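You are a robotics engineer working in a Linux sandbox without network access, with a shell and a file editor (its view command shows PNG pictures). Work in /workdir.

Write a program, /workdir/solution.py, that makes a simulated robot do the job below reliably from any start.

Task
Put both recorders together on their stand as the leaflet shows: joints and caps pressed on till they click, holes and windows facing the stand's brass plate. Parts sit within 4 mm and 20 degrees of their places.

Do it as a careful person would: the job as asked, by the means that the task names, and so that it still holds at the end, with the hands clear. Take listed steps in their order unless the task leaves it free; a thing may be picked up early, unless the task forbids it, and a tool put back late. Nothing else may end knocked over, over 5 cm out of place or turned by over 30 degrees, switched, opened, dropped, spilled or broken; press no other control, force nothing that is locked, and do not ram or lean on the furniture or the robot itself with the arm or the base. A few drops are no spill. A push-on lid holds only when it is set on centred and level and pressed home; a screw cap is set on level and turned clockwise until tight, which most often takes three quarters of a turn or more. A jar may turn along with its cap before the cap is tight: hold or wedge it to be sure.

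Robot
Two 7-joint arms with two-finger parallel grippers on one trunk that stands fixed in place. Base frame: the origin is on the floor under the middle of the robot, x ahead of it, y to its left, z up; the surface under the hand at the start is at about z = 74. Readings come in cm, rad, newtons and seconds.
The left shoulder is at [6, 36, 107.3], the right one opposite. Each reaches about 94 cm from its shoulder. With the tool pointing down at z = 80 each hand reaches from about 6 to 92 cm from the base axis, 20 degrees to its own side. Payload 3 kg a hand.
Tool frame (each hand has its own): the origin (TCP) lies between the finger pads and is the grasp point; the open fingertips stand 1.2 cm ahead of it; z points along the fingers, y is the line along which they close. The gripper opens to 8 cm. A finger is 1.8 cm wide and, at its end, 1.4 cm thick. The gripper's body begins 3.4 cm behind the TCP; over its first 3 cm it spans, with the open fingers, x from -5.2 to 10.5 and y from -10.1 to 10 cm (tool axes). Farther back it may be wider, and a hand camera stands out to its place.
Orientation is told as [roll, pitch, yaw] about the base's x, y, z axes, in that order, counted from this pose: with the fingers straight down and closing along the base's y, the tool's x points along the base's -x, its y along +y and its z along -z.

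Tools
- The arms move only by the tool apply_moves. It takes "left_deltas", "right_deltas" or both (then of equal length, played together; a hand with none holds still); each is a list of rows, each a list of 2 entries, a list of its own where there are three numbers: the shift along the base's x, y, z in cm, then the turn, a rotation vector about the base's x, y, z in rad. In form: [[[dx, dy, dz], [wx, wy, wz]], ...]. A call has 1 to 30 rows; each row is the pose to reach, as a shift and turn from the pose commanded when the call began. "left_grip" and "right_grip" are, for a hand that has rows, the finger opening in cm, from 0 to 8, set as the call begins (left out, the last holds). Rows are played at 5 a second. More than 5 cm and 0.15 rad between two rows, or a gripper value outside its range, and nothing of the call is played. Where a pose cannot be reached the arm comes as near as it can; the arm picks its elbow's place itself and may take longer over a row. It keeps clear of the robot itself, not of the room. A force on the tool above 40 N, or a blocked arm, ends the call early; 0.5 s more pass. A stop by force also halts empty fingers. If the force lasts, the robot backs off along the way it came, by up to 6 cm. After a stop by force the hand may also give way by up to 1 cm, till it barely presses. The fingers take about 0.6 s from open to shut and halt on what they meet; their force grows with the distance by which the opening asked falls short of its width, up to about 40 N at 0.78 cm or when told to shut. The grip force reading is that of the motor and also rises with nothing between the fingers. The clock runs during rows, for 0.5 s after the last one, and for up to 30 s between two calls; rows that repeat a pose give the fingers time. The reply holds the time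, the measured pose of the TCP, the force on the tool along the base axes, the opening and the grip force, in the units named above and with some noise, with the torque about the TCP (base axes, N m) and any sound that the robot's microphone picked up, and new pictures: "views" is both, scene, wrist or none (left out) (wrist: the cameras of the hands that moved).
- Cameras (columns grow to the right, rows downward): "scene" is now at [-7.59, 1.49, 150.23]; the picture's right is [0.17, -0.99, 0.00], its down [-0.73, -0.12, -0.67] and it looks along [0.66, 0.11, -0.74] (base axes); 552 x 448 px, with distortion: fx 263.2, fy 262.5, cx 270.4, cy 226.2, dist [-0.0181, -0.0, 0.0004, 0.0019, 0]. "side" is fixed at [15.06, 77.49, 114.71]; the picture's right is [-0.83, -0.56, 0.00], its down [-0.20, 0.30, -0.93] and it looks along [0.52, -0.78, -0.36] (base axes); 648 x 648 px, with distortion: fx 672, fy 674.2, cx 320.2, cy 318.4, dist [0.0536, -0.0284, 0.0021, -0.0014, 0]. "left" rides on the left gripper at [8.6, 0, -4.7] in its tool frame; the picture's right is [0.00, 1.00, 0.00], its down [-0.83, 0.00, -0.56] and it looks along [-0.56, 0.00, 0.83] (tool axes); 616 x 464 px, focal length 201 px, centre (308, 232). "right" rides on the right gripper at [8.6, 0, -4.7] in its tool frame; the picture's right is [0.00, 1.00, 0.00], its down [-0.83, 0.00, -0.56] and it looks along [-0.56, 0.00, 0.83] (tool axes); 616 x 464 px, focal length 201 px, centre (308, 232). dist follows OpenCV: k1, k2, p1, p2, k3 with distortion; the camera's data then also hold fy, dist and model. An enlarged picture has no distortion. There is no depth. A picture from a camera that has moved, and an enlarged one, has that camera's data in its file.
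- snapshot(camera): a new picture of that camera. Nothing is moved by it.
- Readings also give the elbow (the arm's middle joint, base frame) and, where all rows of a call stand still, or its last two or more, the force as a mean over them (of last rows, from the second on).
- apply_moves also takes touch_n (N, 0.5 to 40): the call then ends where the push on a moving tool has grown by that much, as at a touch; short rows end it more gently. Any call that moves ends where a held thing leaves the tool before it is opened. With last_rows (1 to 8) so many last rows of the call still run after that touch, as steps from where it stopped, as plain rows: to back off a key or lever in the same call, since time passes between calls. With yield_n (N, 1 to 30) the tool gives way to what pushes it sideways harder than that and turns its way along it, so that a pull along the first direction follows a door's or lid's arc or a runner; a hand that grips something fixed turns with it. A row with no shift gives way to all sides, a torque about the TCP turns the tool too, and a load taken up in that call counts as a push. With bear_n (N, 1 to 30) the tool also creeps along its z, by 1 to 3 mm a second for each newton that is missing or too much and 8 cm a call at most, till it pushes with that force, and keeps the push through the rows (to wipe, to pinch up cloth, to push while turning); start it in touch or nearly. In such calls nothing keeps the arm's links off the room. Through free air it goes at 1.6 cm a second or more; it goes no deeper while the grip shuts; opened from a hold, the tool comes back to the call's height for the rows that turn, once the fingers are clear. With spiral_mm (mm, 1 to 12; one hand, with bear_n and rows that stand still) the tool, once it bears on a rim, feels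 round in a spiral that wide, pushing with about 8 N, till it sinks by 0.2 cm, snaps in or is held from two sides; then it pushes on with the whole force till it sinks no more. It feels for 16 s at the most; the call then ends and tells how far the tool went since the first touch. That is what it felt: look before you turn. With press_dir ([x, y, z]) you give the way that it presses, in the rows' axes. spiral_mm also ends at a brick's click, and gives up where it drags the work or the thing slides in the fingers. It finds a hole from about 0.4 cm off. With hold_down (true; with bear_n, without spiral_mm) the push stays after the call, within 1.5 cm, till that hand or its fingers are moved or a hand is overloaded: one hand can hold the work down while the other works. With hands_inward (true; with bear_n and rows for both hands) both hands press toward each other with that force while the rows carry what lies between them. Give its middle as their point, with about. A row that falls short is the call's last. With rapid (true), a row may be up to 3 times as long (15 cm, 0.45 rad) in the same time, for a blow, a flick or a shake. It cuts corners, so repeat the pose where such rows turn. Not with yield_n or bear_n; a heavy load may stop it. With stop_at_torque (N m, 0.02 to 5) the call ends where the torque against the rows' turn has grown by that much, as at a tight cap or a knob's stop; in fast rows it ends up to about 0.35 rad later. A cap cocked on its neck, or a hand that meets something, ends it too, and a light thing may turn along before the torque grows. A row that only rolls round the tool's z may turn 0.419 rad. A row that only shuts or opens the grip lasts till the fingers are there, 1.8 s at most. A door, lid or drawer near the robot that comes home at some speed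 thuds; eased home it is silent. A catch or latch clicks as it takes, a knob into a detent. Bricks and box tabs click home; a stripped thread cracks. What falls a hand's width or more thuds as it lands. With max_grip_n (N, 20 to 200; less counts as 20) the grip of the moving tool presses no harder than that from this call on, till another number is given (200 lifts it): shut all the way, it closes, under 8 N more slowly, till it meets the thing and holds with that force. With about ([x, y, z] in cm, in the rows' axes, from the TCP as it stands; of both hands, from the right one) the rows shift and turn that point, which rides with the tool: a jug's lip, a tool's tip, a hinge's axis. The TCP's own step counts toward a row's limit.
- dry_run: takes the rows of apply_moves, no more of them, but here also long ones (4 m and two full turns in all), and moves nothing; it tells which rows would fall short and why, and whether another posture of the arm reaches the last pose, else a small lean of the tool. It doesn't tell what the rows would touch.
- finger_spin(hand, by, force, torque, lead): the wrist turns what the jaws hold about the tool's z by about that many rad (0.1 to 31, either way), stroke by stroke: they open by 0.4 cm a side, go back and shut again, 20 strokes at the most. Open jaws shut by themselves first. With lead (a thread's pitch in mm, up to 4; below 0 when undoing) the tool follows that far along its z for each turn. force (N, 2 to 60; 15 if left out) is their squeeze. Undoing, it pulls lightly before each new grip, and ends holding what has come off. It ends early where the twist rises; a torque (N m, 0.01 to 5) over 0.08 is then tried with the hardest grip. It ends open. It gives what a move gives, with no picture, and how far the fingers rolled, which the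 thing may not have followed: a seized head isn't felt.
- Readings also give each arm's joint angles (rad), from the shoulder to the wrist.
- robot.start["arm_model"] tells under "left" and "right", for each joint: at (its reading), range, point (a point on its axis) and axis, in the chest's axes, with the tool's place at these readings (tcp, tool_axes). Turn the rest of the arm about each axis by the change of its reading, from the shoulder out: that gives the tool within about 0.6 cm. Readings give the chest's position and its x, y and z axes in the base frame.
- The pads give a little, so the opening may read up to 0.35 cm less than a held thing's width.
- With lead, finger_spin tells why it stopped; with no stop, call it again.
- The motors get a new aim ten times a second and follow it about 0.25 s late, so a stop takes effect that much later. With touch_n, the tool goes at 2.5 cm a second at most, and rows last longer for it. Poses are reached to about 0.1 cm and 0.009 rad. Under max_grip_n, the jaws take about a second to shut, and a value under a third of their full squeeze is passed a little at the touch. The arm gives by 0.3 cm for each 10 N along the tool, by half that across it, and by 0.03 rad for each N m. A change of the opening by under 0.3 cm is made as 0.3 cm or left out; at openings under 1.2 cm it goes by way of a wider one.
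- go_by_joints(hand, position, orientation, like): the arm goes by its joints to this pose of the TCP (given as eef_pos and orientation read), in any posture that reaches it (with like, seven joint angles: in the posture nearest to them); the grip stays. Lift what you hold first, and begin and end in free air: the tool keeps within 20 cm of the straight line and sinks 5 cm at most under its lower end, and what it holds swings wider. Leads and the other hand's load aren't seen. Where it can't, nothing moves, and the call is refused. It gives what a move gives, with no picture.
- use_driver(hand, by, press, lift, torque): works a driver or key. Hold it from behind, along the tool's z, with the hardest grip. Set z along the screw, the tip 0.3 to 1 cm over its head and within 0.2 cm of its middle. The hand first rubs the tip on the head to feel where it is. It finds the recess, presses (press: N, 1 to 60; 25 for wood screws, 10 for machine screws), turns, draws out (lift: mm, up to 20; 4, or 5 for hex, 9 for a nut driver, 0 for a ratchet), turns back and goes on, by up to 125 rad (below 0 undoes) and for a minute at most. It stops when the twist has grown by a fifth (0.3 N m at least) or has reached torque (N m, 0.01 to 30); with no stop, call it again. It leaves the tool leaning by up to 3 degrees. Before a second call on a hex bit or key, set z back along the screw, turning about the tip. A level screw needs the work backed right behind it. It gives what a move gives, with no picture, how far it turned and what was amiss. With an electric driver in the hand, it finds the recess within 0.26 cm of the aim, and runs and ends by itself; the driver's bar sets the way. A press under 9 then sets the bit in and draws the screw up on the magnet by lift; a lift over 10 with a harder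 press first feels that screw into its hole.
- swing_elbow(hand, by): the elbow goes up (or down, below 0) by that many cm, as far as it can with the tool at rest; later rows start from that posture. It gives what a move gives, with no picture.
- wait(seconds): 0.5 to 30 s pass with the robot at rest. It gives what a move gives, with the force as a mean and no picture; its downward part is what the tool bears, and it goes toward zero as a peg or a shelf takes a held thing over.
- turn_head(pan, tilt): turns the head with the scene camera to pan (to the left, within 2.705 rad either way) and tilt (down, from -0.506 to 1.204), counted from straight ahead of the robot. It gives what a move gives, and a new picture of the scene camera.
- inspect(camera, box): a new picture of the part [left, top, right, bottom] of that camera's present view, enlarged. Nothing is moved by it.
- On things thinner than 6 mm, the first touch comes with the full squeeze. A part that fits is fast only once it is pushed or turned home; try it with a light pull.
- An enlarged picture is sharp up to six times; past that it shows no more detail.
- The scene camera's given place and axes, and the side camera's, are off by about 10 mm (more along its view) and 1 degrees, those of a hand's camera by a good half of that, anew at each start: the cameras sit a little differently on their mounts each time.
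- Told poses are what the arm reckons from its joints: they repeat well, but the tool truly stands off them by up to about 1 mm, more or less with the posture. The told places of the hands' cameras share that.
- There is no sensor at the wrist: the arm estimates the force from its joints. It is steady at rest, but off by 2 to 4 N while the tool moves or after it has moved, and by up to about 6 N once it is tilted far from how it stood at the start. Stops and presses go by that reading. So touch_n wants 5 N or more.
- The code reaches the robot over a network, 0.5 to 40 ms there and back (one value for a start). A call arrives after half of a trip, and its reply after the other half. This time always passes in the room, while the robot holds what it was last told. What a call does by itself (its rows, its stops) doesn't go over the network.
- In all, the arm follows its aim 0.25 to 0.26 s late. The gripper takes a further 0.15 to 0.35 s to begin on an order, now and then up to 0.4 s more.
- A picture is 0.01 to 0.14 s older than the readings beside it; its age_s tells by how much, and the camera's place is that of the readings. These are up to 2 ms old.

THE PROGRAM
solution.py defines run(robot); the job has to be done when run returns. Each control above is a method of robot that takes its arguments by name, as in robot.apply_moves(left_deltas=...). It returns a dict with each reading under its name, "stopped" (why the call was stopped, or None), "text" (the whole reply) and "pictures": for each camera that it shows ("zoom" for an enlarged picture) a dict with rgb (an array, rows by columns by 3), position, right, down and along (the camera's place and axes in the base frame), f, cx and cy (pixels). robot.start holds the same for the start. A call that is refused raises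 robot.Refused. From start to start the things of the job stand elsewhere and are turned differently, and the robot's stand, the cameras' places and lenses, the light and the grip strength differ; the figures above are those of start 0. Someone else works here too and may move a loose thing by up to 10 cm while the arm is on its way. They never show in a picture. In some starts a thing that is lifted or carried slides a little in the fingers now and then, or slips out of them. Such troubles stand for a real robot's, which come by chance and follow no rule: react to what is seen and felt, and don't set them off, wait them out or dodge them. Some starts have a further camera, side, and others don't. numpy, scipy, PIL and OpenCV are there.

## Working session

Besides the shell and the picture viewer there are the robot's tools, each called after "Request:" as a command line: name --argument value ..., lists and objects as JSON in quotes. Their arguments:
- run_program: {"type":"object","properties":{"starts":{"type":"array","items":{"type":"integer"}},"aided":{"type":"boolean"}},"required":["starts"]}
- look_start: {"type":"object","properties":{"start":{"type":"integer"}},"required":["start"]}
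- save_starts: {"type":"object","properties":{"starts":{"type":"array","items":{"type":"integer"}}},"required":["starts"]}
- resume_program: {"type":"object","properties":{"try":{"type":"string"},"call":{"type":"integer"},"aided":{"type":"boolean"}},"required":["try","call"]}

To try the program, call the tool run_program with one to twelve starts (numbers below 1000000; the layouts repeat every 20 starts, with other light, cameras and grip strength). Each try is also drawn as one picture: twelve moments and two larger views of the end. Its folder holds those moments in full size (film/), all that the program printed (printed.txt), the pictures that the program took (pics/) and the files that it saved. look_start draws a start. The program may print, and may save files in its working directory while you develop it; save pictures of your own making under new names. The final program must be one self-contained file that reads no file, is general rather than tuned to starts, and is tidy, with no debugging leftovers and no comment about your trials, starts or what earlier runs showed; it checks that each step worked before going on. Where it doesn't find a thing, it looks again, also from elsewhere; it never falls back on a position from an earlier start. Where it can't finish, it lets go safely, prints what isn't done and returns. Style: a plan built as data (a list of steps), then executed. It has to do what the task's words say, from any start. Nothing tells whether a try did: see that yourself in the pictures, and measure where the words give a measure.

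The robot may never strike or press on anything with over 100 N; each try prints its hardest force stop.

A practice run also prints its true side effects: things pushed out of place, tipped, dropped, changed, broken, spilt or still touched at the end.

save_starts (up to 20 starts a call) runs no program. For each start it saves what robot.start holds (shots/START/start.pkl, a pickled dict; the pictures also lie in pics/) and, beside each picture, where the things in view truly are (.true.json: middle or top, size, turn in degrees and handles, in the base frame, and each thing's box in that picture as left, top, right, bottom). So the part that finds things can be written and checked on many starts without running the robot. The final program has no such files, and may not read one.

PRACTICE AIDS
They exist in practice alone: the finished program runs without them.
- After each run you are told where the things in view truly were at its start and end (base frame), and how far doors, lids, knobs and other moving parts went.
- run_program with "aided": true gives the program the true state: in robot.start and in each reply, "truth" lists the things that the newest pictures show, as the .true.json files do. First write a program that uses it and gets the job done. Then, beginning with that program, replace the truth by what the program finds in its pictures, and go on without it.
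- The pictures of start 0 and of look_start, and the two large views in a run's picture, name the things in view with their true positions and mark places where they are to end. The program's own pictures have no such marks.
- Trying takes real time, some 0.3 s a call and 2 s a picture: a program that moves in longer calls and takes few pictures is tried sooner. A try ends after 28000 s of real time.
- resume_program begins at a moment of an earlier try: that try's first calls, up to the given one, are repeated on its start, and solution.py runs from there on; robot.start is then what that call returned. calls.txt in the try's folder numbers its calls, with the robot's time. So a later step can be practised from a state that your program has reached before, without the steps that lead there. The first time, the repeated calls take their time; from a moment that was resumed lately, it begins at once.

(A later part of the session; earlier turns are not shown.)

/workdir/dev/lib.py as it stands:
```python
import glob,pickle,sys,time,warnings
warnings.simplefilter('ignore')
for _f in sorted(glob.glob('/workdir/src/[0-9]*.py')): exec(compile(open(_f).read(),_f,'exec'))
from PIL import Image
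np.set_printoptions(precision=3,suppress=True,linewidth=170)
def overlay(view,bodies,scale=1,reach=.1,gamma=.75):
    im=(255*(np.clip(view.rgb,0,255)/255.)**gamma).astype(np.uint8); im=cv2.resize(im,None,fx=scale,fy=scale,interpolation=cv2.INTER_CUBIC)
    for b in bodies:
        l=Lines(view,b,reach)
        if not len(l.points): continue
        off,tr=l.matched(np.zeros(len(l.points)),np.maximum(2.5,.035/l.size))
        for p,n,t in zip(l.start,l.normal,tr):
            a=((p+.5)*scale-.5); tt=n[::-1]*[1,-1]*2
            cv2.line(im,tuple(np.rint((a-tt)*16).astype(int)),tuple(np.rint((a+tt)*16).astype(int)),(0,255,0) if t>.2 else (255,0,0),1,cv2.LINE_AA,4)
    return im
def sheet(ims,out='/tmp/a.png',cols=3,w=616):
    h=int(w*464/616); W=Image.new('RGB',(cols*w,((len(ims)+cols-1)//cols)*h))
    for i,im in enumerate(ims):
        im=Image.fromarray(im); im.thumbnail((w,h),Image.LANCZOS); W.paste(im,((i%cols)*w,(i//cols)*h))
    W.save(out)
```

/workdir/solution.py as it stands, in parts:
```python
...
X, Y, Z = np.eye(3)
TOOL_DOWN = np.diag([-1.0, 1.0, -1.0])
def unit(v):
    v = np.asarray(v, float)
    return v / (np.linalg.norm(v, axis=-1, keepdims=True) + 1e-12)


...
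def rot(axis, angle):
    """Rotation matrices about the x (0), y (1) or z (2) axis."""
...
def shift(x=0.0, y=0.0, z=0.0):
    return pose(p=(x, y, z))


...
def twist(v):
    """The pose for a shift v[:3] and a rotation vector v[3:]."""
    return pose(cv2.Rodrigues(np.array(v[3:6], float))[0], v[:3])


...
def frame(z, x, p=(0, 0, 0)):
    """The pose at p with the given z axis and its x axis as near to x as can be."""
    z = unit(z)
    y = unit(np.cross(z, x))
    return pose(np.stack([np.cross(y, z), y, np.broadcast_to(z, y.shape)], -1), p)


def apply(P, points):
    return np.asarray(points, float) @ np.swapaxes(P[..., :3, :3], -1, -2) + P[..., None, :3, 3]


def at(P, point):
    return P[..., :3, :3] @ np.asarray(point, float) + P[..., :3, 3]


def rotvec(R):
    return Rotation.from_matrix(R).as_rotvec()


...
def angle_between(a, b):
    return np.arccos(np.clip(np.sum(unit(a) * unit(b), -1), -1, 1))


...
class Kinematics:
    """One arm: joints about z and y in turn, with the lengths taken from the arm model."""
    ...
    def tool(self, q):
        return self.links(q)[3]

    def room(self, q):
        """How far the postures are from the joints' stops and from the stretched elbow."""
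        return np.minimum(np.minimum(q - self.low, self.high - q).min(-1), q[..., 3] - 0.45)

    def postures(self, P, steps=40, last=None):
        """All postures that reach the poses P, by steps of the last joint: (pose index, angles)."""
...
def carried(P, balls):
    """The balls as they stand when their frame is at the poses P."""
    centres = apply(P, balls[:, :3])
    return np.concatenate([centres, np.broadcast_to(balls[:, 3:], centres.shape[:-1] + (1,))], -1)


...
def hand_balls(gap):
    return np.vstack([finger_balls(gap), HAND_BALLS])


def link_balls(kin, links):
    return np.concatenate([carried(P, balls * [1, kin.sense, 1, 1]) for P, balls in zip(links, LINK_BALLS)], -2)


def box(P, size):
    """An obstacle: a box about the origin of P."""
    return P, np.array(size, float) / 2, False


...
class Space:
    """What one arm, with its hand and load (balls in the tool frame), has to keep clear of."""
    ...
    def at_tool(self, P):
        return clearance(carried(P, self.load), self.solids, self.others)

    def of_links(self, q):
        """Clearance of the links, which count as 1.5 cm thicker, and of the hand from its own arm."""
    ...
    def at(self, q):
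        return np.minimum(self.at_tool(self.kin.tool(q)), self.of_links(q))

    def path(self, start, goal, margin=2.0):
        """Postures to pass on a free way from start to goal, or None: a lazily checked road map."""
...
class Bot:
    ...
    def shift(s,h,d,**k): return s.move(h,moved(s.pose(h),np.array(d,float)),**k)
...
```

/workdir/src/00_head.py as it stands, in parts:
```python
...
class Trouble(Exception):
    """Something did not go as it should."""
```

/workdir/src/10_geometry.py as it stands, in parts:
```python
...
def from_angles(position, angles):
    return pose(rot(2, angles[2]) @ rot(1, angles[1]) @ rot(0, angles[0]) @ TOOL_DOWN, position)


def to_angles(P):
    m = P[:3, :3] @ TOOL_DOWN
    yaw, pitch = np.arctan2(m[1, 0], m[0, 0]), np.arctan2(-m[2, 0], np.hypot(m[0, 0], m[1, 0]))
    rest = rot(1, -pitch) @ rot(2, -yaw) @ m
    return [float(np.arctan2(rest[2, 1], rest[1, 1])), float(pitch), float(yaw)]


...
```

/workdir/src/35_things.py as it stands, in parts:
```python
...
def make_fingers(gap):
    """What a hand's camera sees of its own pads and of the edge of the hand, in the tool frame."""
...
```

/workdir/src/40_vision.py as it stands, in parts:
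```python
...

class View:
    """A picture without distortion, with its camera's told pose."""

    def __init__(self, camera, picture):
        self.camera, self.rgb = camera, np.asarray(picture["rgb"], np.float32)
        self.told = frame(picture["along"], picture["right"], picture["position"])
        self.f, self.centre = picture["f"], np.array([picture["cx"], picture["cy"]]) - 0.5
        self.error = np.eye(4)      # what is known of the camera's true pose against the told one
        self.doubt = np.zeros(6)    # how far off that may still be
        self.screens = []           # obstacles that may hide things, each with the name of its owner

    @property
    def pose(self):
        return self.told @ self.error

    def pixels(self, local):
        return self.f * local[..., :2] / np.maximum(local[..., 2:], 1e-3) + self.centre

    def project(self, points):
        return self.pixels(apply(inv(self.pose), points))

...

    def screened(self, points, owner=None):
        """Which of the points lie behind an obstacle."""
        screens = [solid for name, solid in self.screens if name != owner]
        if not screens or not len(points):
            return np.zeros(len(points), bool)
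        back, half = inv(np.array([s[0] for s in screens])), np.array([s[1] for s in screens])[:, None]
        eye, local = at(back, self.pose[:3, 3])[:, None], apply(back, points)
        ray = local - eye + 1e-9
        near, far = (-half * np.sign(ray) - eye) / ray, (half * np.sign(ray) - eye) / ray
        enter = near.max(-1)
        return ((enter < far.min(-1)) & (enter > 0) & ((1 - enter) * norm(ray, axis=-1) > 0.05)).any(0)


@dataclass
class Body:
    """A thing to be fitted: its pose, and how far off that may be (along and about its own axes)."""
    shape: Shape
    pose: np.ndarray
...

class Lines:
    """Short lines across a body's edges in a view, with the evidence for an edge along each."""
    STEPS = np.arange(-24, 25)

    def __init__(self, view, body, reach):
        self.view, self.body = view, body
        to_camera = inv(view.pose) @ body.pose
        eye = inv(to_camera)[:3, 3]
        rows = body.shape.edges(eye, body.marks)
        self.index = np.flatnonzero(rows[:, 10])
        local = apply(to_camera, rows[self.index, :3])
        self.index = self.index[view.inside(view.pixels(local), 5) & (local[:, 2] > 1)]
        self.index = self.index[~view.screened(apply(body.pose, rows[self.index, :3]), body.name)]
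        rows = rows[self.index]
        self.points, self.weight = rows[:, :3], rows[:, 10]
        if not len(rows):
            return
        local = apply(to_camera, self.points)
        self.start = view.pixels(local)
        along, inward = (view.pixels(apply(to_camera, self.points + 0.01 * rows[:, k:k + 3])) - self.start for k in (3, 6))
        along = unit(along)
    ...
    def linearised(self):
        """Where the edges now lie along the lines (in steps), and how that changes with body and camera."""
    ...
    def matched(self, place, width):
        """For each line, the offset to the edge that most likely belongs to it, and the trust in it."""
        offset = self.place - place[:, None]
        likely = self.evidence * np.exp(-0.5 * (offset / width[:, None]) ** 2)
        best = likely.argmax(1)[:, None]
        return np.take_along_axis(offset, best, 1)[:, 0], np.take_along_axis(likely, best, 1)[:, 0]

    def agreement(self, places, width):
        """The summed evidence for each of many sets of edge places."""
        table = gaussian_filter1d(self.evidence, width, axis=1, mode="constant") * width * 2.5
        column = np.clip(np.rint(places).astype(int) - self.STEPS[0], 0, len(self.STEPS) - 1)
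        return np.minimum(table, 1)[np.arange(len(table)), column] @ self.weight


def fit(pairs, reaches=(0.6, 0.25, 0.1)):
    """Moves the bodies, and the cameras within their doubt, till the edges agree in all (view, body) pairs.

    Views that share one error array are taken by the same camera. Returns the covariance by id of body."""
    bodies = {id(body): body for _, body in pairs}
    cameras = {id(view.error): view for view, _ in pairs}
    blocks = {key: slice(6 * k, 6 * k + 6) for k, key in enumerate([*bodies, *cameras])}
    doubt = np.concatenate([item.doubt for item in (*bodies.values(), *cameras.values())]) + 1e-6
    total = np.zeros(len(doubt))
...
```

```bash
cd /workdir; python3 - <<'E'
s=open('src/40_vision.py').read()
a=s.index('class View:'); b=s.index('    @property\n    def pose')
s=s[:a]+'''class View:
    """A picture without distortion, and where it was taken from."""

    def __init__(self, picture, told, error):
        self.rgb = np.asarray(picture["rgb"], np.float32)
        self.f, self.centre = picture["f"], np.array([picture["cx"], picture["cy"]]) - 0.5
        self.told, self.error = told, error     # the camera's pose as reckoned, and what corrects it
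        self.screens = []                       # obstacles that may hide things, each with its owner

'''+s[b:]
a=s.index('    def screened('); b=s.index('class Lines:')
s=s[:a]+'''    def screened(self, points, owner=None):
        return screened(self.pose[:3, 3], points, [solid for thing, solid in self.screens if thing is not owner])


def screened(eyes, points, solids):
    """Which of the points lie behind one of the solids, these taken as boxes."""
    if not solids or not len(points):
        return np.zeros(len(points), bool)
    back = inv(np.array([P for P, _, _ in solids]))
    half = np.array([half * ([0.85, 0.85, 1] if is_round else 1) for _, half, is_round in solids])[:, None]
    eye = apply(back, np.atleast_2d(eyes))
    ray = apply(back, points) - eye + 1e-9
    enter, leave = ((-half * np.sign(ray) - eye) / ray).max(-1), ((half * np.sign(ray) - eye) / ray).min(-1)
    return ((enter < leave) & (enter > 0) & ((1 - enter) * norm(ray, axis=-1) > 0.05)).any(0)


'''+s[b:]
s=s.replace('body.name)','body)').replace('body','thing').replace('bodies','things')
a=s.index('def fit(')
s=s[:a]+'''def fit(pairs, doubts, reaches=(0.6, 0.25, 0.1), cameras=(0.02, 0.0005)):
    """Moves things and cameras till the edges agree in all (view, thing) pairs; returns each thing's covariance.

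    doubts tells how far off each thing may be, along and about its own axes, and cameras the same for
    every camera. Views that share one error array move together."""
    errors = {id(view.error): view.error for view, _ in pairs}
    blocks = {key: slice(6 * k, 6 * k + 6) for k, key in enumerate([*doubts, *errors])}
    doubt = np.concatenate([*doubts.values(), *[np.repeat(cameras, 3)] * len(errors)]) + 1e-6
    total = np.zeros(len(doubt))

    def system(lines):
        place, by_thing, by_camera = lines.linearised()
        J = np.zeros((len(place), len(doubt)))
        J[:, blocks[lines.thing]], J[:, blocks[id(lines.view.error)]] = by_thing, by_camera
        return place, J

    def advance(step):
        total[:] += step
        for thing in doubts:
            thing.pose = thing.pose @ shift(z=thing.pivot) @ twist(step[blocks[thing]]) @ shift(z=-thing.pivot)
        for key, error in errors.items():
            error[:] = error @ twist(step[blocks[key]])

    def best_of_trials(found):
        rng, step = np.random.default_rng(0), np.zeros(len(doubt))
        linear = [(lines, system(lines)[1]) for lines in found]
        for spread, width in ((1.0, 3.0), (0.5, 2.0), (0.25, 1.5), (0.12, 1.2)):
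            for block in blocks.values():
                touched = [(lines, J) for lines, J in linear if J[:, block].any()]
                if touched and doubt[block].max() > 0.03:
                    trials = np.tile(step, (500, 1))
                    trials[1:, block] += rng.normal(0, spread, (499, 6)) * doubt[block] * rng.random((499, 1)) ** 0.5
                    score = sum(lines.agreement(trials @ J.T, width) for lines, J in touched)
                    step = trials[np.argmax(score - 0.5 * (((total + trials) / doubt) ** 2).sum(1))]
        return step

    for reach in reaches:
        found = [lines for lines in (Lines(view, thing, reach) for view, thing in pairs) if len(lines.points)]
        if reach > 0.3:
            advance(best_of_trials(found))
        for width in (5, 3.5, 2.5, 2):
            H, b = np.diag(doubt ** -2.0), -total / doubt ** 2
            for lines in found:
                place, J = system(lines)
                offset, trust = lines.matched(place, np.maximum(width, 0.025 / lines.size))
                noise = np.hypot(0.02 / lines.size, np.maximum(0.4 / lines.step, 0.5))
                w = trust * lines.weight / noise ** 2 / max(1, len(place) / 60)
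                H, b = H + J.T @ (J * w[:, None]), b + J.T @ (w * offset)
            advance(np.linalg.solve(H, b))
    for thing in doubts:
        trust = [lines.matched(lines.linearised()[0], np.maximum(2.5, 0.035 / lines.size))[1]
                 for lines in found if lines.thing is thing]
        thing.seen = sum(map(len, trust))
        thing.support = float(np.mean(np.concatenate(trust) > 0.2)) if thing.seen else 0.0
    covariance = inv(H)
    return {thing: covariance[blocks[thing], blocks[thing]] for thing in doubts}


'''
open('src/40_vision.py','w').write(s)
E
cat > src/60_arm.py <<'E'
# ---------------------------------------------------------------- one arm with its hand and camera

class Arm:
    """Moves one arm clear of all that the cell knows of, and takes pictures with its camera."""

    def __init__(self, cell, name):
        self.cell, self.name = cell, name
        start = cell.reading
        self.kin = Kinematics(start["arm_model"][name], np.array(start["chest position"]))
        self.side = np.sign(self.kin.shoulder[1])
        picture = start["pictures"].get(name) or cell.call("snapshot", camera=name)["pictures"][name]
        self.mount = inv(self.pose) @ frame(picture["along"], picture["right"], picture["position"])
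        self.error = np.eye(4)      # the camera's true pose against that mount
        self.focal, self.centre = picture["f"], np.array([picture["cx"], picture["cy"]])
        self.size = np.array(np.shape(picture["rgb"])[1::-1])
        self.held, self.grasp = None, None      # the part in the fingers, and the tool's pose in its frame

    def read(self, what):
        return np.array(self.cell.reading[f"{self.name}_{what}"], float)

    @property
    def pose(self):
        return from_angles(self.read("eef_pos"), self.read("orientation"))

    @property
    def q(self):
        return self.read("joint angles")

    @property
    def gap(self):
        return float(self.read("finger_gap"))

    @property
    def other(self):
        return next(arm for arm in self.cell.arms if arm is not self)

    def load(self):
        """The hand and what it holds, as balls in the tool frame."""
        balls = hand_balls(self.gap)
        return np.vstack([balls, carried(inv(self.grasp), self.held.balls())]) if self.held else balls

    def balls(self, q=None, load=None):
        links = self.kin.links(self.q if q is None else q)
        return np.vstack([link_balls(self.kin, links), carried(links[3], self.load() if load is None else load)])

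    def space(self, load=None, without=()):
        return Space(self.kin, self.load() if load is None else load, self.cell.solids(without), self.other.balls())

    def screens(self):
        """Boxes for the hand and for the links, which may hide things from a camera."""
        P, reach = self.pose, self.gap / 2
        boxes = [box(P @ shift(z=-7), (5, 21, 7)), box(P @ shift(9, 0, -6), (4, 9, 4))]
        for side in (1, -1):
            boxes += [box(P @ shift(0, side * (reach + 0.65), 0.15), (1.9, 1.5, 2.0)),
                      box(P @ shift(0, side * (reach + 1.4), -2.2), (2.2, 2.4, 2.8))]
        links = link_balls(self.kin, self.kin.links(self.q))
        return boxes + [box(pose(P[:3, :3], ball[:3]), [1.6 * ball[3]] * 3) for ball in links[7:]]

    # ---- moving

    def travel(self, goal, without=()):
        """Goes by the joints to a posture, along a free way."""
        way = self.space(without=without).path(self.q, goal)
        if way is None:
            raise Trouble(f"the {self.name} arm finds no free way")
        for stop in way:
            for q in np.linspace(self.q, stop, int(abs(stop - self.q).max() / 1.3) + 2)[1:]:
                P = self.kin.tool(q)
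                reply = self.cell.call("go_by_joints", hand=self.name, position=P[:3, 3].tolist(),
                                       orientation=to_angles(P), like=q.tolist())
                if reply["stopped"]:
                    raise Trouble(f"the {self.name} arm was stopped: {reply['stopped']}")

    def rows(self, steps, grip=None, **options):
        """Plays shifts and turns, counted from the pose last commanded."""
        options[f"{self.name}_deltas"] = [[list(map(float, row[:3])), list(map(float, row[3:]))] for row in steps]
        if grip is not None:
            options[f"{self.name}_grip"] = float(np.clip(grip, 0, 8))
        return self.cell.call("apply_moves", **options)

    def glide(self, P, pace=1.5, **options):
        """Goes straight to the pose P, by pace cm a row at the most; tells whether it got there unhindered."""
        while True:
            now = self.pose
            way = np.r_[P[:3, 3] - now[:3, 3], rotvec(P[:3, :3] @ now[:3, :3].T)]
            count = int(max(norm(way[:3]) / pace, norm(way[3:]) / 0.08)) + 1
            if self.rows(np.outer(np.arange(1, count + 1)[:30] / count, way), **options)["stopped"]:
                return False
            if count <= 30:
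                return norm(self.pose[:3, 3] - P[:3, 3]) < 0.6

    def grip(self, gap, **options):
        return self.rows(np.zeros((5, 6)), gap, **options)

    # ---- looking

    def picture(self, box):
        picture = self.cell.call("inspect", camera=self.name, box=[int(v) for v in box])["pictures"]["zoom"]
        view = View(picture, self.pose @ self.mount, self.error.copy())
        view.screens = [(thing, solid) for thing in self.cell.things for solid in thing.solids()]
        view.screens += [(None, solid) for solid in self.screens()[:1] + self.screens()[2:6] + self.other.screens()]
        return view

    def look(self, points, margin=1.5):
        """An enlarged picture that holds the points with that many cm to spare."""
        local = apply(inv(self.pose @ self.mount @ self.error), np.atleast_2d(points))
        scale = self.focal / np.maximum(local[:, 2:], 2)
        uv = local[:, :2] * scale + self.centre
        low, high = np.maximum(uv - margin * scale, 0).min(0), np.minimum(uv + margin * scale, self.size).max(0)
        half = self.size / 2 * np.clip(((high - low) / self.size).max(), 1 / 6, 1)
        middle = np.clip((low + high) / 2, half, self.size - half)
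        return self.picture(np.r_[middle - half, middle + half])

    def bring_camera(self, point, way, distance, sight=None, avoid=()):
        """Takes the camera to a free place from which it sees the point (and those of sight), as near
        to the given way from it as it can, and well apart from the ways to avoid."""
        rng = np.random.default_rng(len(avoid))
        ways = unit(unit(way) + rng.normal(0, 1, (400, 3)) * rng.uniform(0.05, 0.9, (400, 1)))
        eyes = point + ways * distance * rng.uniform(0.95, 1.15, (400, 1))
        cost = 6 * angle_between(ways, way) + sum(12 * np.maximum(0, 0.7 - angle_between(ways, w)) for w in avoid)
        sight = np.atleast_2d(point if sight is None else sight)
        solids = self.cell.solids() + self.other.screens()
        blocked = [screened(eyes, p + 1.8 * unit(eyes - p), solids) for p in sight]
        cost += 8 * np.mean(blocked, 0)
        poses = frame(-ways, rng.normal(size=(400, 3)), eyes) @ pose(rot(0, -0.15)) @ inv(self.mount)
        space = self.space()
        free = space.at_tool(poses) > 2.2
        self.travel_to_any(poses[free], cost[free], space)
        return unit(at(self.pose, self.mount[:3, 3]) - point)

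    def travel_to_any(self, poses, costs, space):
        """Goes to the cheapest of the poses that can be reached."""
        index, q = self.kin.postures(poses, 12)
        cost = costs[index] + self.strain(q) + norm(q - self.q, axis=1)
        order = np.argsort(cost)[:1500]
        q = q[order][space.of_links(q[order]) > 1] if len(order) else q
        for goal in q[[0, len(q) // 8, len(q) // 3]] if len(q) else []:
            try:
                return self.travel(goal)
            except Trouble as trouble:
                if "stopped" in str(trouble):
                    raise
        raise Trouble(f"the {self.name} arm cannot get there")

    def strain(self, q):
        """A cost for postures near the joints' stops, with a low elbow or with an upright upper arm."""
        elbow = at(self.kin.links(q)[0], self.kin.upper)
        return (10 * np.maximum(0, 0.45 - self.kin.room(q)) + 0.08 * np.maximum(0, 125 - elbow[..., 2])
                + 3 * np.maximum(0, 0.2 - abs(q[..., 1])))

    def park(self):
        """Goes aside and up, out of the other arm's way."""
        P = pose(TOOL_DOWN, [36, 40 * self.side, 112])
        if norm(self.pose[:3, 3] - P[:3, 3]) > 3:
            self.travel_to_any(P[None], np.zeros(1), self.space())

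    def calibrate(self):
        """Finds where the camera truly sits from pictures of the hand's own pads; returns those pictures."""
        pairs = []
        for gap in (2.5, 8.0):
            self.grip(gap)
            view, fingers = self.picture(np.r_[self.centre - [150, -8], self.centre + [150, 232]]), make_fingers(self.gap)
            view.error, view.screens, fingers.pose = self.error, [], self.pose
            pairs.append((view, fingers))
        for reaches in ((1.6, 0.6), (0.4, 0.15)):
            fit(pairs, {fingers: np.zeros(6) for _, fingers in pairs}, reaches, cameras=(0.6, 0.008))
        return pairs


E
cat > dev/log.py <<'E'

# ======== development log
import pickle as _pk, time as _time, traceback as _tb, warnings as _w
np.set_printoptions(precision=3, suppress=True, linewidth=170)
def dump(name, obj): _pk.dump(obj, open(name + '.pkl', 'wb'))
E
cat > dev/s1.py <<'E'
class Cell:
    def __init__(self, robot):
        self.robot, self.reading = robot, robot.start
        self.things = []
        self.arms = [Arm(self, n) for n in ("left", "right")]
    def call(self, tool, **a):
        r = getattr(self.robot, tool)(**a)
        if "left_eef_pos" in r: self.reading = r
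        return r
    def solids(self, without=()):
        return [box(shift(80, 0, 75), (300, 300, 12)), box(shift(80, -63, 100), (300, 10, 300)), box(shift(100, 0, 87), (50, 200, 28)), box(shift(-10, 0, 120), (24, 24, 90))]
def run(robot):
    c = Cell(robot); out = {'truth': robot.start['truth'], 'views': [], 'fingers': {}, 'err': {}}
    def pack(v): return dict(rgb=v.rgb.astype(np.uint8), f=v.f, centre=v.centre, told=v.told, screens=[s for _, s in v.screens])
    for a in c.arms:
        a.park(); p = a.calibrate(); print(a.name, a.error[:3, 3], rotvec(a.error[:3, :3]), [f.support for _, f in p])
        out['fingers'][a.name] = [(pack(v), f.pose, g) for (v, f), g in zip(p, (2.5, 8))]; out['err'][a.name] = a.error.copy()
    for a in c.arms:
        s = a.side
        for way in ((-.1, .15 * s, 1), (-.75, -.35 * s, 1)):
            p = np.array([64, 22 * s, 75.])
            w = a.bring_camera(p, way, 44); print(w, a.q)
            v = a.look(p + np.array([[x, y, 0] for x in (-20, 20) for y in (-24, 24)]), 0); out['views'].append((a.name, pack(v)))
        a.park()
    out['truth1'] = c.reading.get('truth')
    dump('survey', out)
E
cat > dev/mk.sh <<'E'
#!/bin/sh
# mk.sh X.py [last module]: experiment build
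cd /workdir; cat $(ls src/[0-9]*.py | awk -v m="src/${2:-99}" '$0<m') dev/log.py dev/$1 > solution.py
E
sh dev/mk.sh s1.py; python3 -c "import solution"
```

```text
(no output)
```

Request:
run_program --starts '[1,2]' --aided true

```text
start 1: the program ran to its end; ended at 27 s after 20 calls; force stops 0; side effects: none; picture: runs/013_start1/film.png
truly, at the start (base frame, cm): recorder stand middle [71.3, 5.0, 76.9], turned 33.0 degrees; cream body joint middle [76.3, -26.0, 76.4], turned -72.0 degrees; brown foot joint middle [71.4, 37.1, 77.5], turned -19.0 degrees; cream head joint middle [76.7, -14.3, 76.4], turned -72.0 degrees; cream mouthpiece cap middle [73.5, -7.4, 75.1], turned 80.0 degrees; brown body joint middle [74.2, 32.7, 76.6], turned -90.0 degrees; brown head joint middle [78.9, 23.7, 76.7], turned -90.0 degrees; brown mouthpiece cap middle [77.6, -8.1, 75.8], turned -171.0 degrees; sopranino parts board middle [74.5, -20.3, 75.2], turned -72.0 degrees; descant parts board middle [74.5, 28.1, 75.3], turned -90.0 degrees; recorder leaflet middle [100.1, -3.0, 87.3], turned -90.0 degrees
truly, at the end (base frame, cm): recorder stand middle [71.3, 5.0, 76.9], turned 33.0 degrees; cream body joint middle [76.3, -26.0, 76.4], turned -72.0 degrees; brown foot joint middle [71.4, 37.1, 77.5], turned -19.0 degrees; cream head joint middle [76.7, -14.3, 76.4], turned -72.0 degrees; cream mouthpiece cap middle [73.5, -7.4, 75.1], turned 80.0 degrees; brown body joint middle [74.2, 32.7, 76.6], turned -90.0 degrees; brown head joint middle [78.9, 23.7, 76.7], turned -90.0 degrees; brown mouthpiece cap middle [77.6, -8.1, 75.8], turned -171.0 degrees; closet door middle [42.7, -66.6, 105.6], slid to 88.0 (shut 0.0, open 88.0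)
truly, parts that move: closet door slides from 0 (shut) to 880 (open) mm: 880 at the start, 880 to 880 on the way, 880 at the end
left [ 0.151 -0.245 -0.291] [-0.005  0.007 -0.002] [1.0, 1.0]
right [ 0.805  1.179 -0.473] [-0.006  0.002  0.017] [0.30158730158730157, 0.19047619047619047]
[-0.126  0.165  0.978] [-0.262  0.325  0.311  1.585  0.222  1.539  0.311]
[-0.603 -0.279  0.747] [-0.183 -0.19   0.834  2.302 -0.312  1.042  0.759]
[-0.116 -0.192  0.975] [-0.07   0.312  0.03   1.599  0.358  1.557  0.318]
[-0.63   0.291  0.72 ] [-0.026 -0.311  0.784  2.313 -0.26   1.154  0.757]

start 2: the program ran to its end; ended at 26 s after 20 calls; force stops 0; side effects: none; picture: runs/013_start2/film.png
truly, at the start (base frame, cm): recorder stand middle [75.6, 2.2, 76.9], turned -16.0 degrees; cream body joint middle [75.3, -33.0, 76.4], turned -85.0 degrees; brown foot joint middle [69.9, 17.8, 77.5], turned -132.0 degrees; cream head joint middle [78.3, -21.7, 76.4], turned -85.0 degrees; cream mouthpiece cap middle [79.2, -16.3, 75.5], turned -18.0 degrees; brown body joint middle [78.8, 29.5, 76.6], turned -96.0 degrees; brown head joint middle [82.4, 20.0, 76.7], turned -96.0 degrees; brown mouthpiece cap middle [65.1, -25.8, 76.0], turned 100.0 degrees; sopranino parts board middle [74.8, -27.1, 75.2], turned -85.0 degrees; descant parts board middle [78.6, 24.9, 75.3], turned -96.0 degrees
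truly, at the end (base frame, cm): recorder stand middle [75.6, 2.2, 76.9], turned -16.0 degrees; cream body joint middle [75.3, -33.0, 76.4], turned -85.0 degrees; brown foot joint middle [69.9, 17.8, 77.5], turned -132.0 degrees; cream head joint middle [78.3, -21.7, 76.4], turned -85.0 degrees; cream mouthpiece cap middle [79.2, -16.3, 75.5], turned -18.0 degrees; brown body joint middle [78.8, 29.5, 76.6], turned -96.0 degrees; brown head joint middle [82.4, 20.0, 76.7], turned -96.0 degrees; brown mouthpiece cap middle [65.1, -25.8, 76.0], turned 100.0 degrees; closet door middle [42.7, -71.6, 105.6], slid to 88.0 (shut 0.0, open 88.0)
truly, parts that move: closet door slides from 0 (shut) to 880 (open) mm: 880 at the start, 880 to 880 on the way, 880 at the end
left [ 0.062 -0.052 -0.26 ] [-0.008 -0.004  0.001] [1.0, 1.0]
right [ 0.361 -0.556 -0.18 ] [-0.01  -0.005 -0.01 ] [0.9375, 1.0]
[-0.128  0.165  0.978] [-0.272  0.321  0.325  1.587  0.213  1.541  0.309]
[-0.602 -0.281  0.747] [-0.211 -0.195  0.862  2.3   -0.304  1.045  0.757]
[-0.116 -0.191  0.975] [-0.072  0.314  0.031  1.595  0.356  1.553  0.316]
[-0.629  0.291  0.721] [-0.033 -0.309  0.791  2.307 -0.262  1.154  0.756]
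```

```bash
cd /workdir/dev; cat > t.py <<'E'
from lib import *
ims=[]
for r in ('013_start1','013_start2'):
    d=pickle.load(open(f'../runs/{r}/survey.pkl','rb'))
    ims+=[v['rgb'] for _,v in d['views']]
d=pickle.load(open(f'../runs/013_start1/survey.pkl','rb'))
ims+=[v['rgb'] for h in('left','right') for v,_,_ in d['fingers'][h]]
print([v['f'] for _,v in d['views']])
sheet(ims,cols=4,w=480)
E
python3 t.py
```

```text
[355.9, 376.5, 334.4, 465.7]
```

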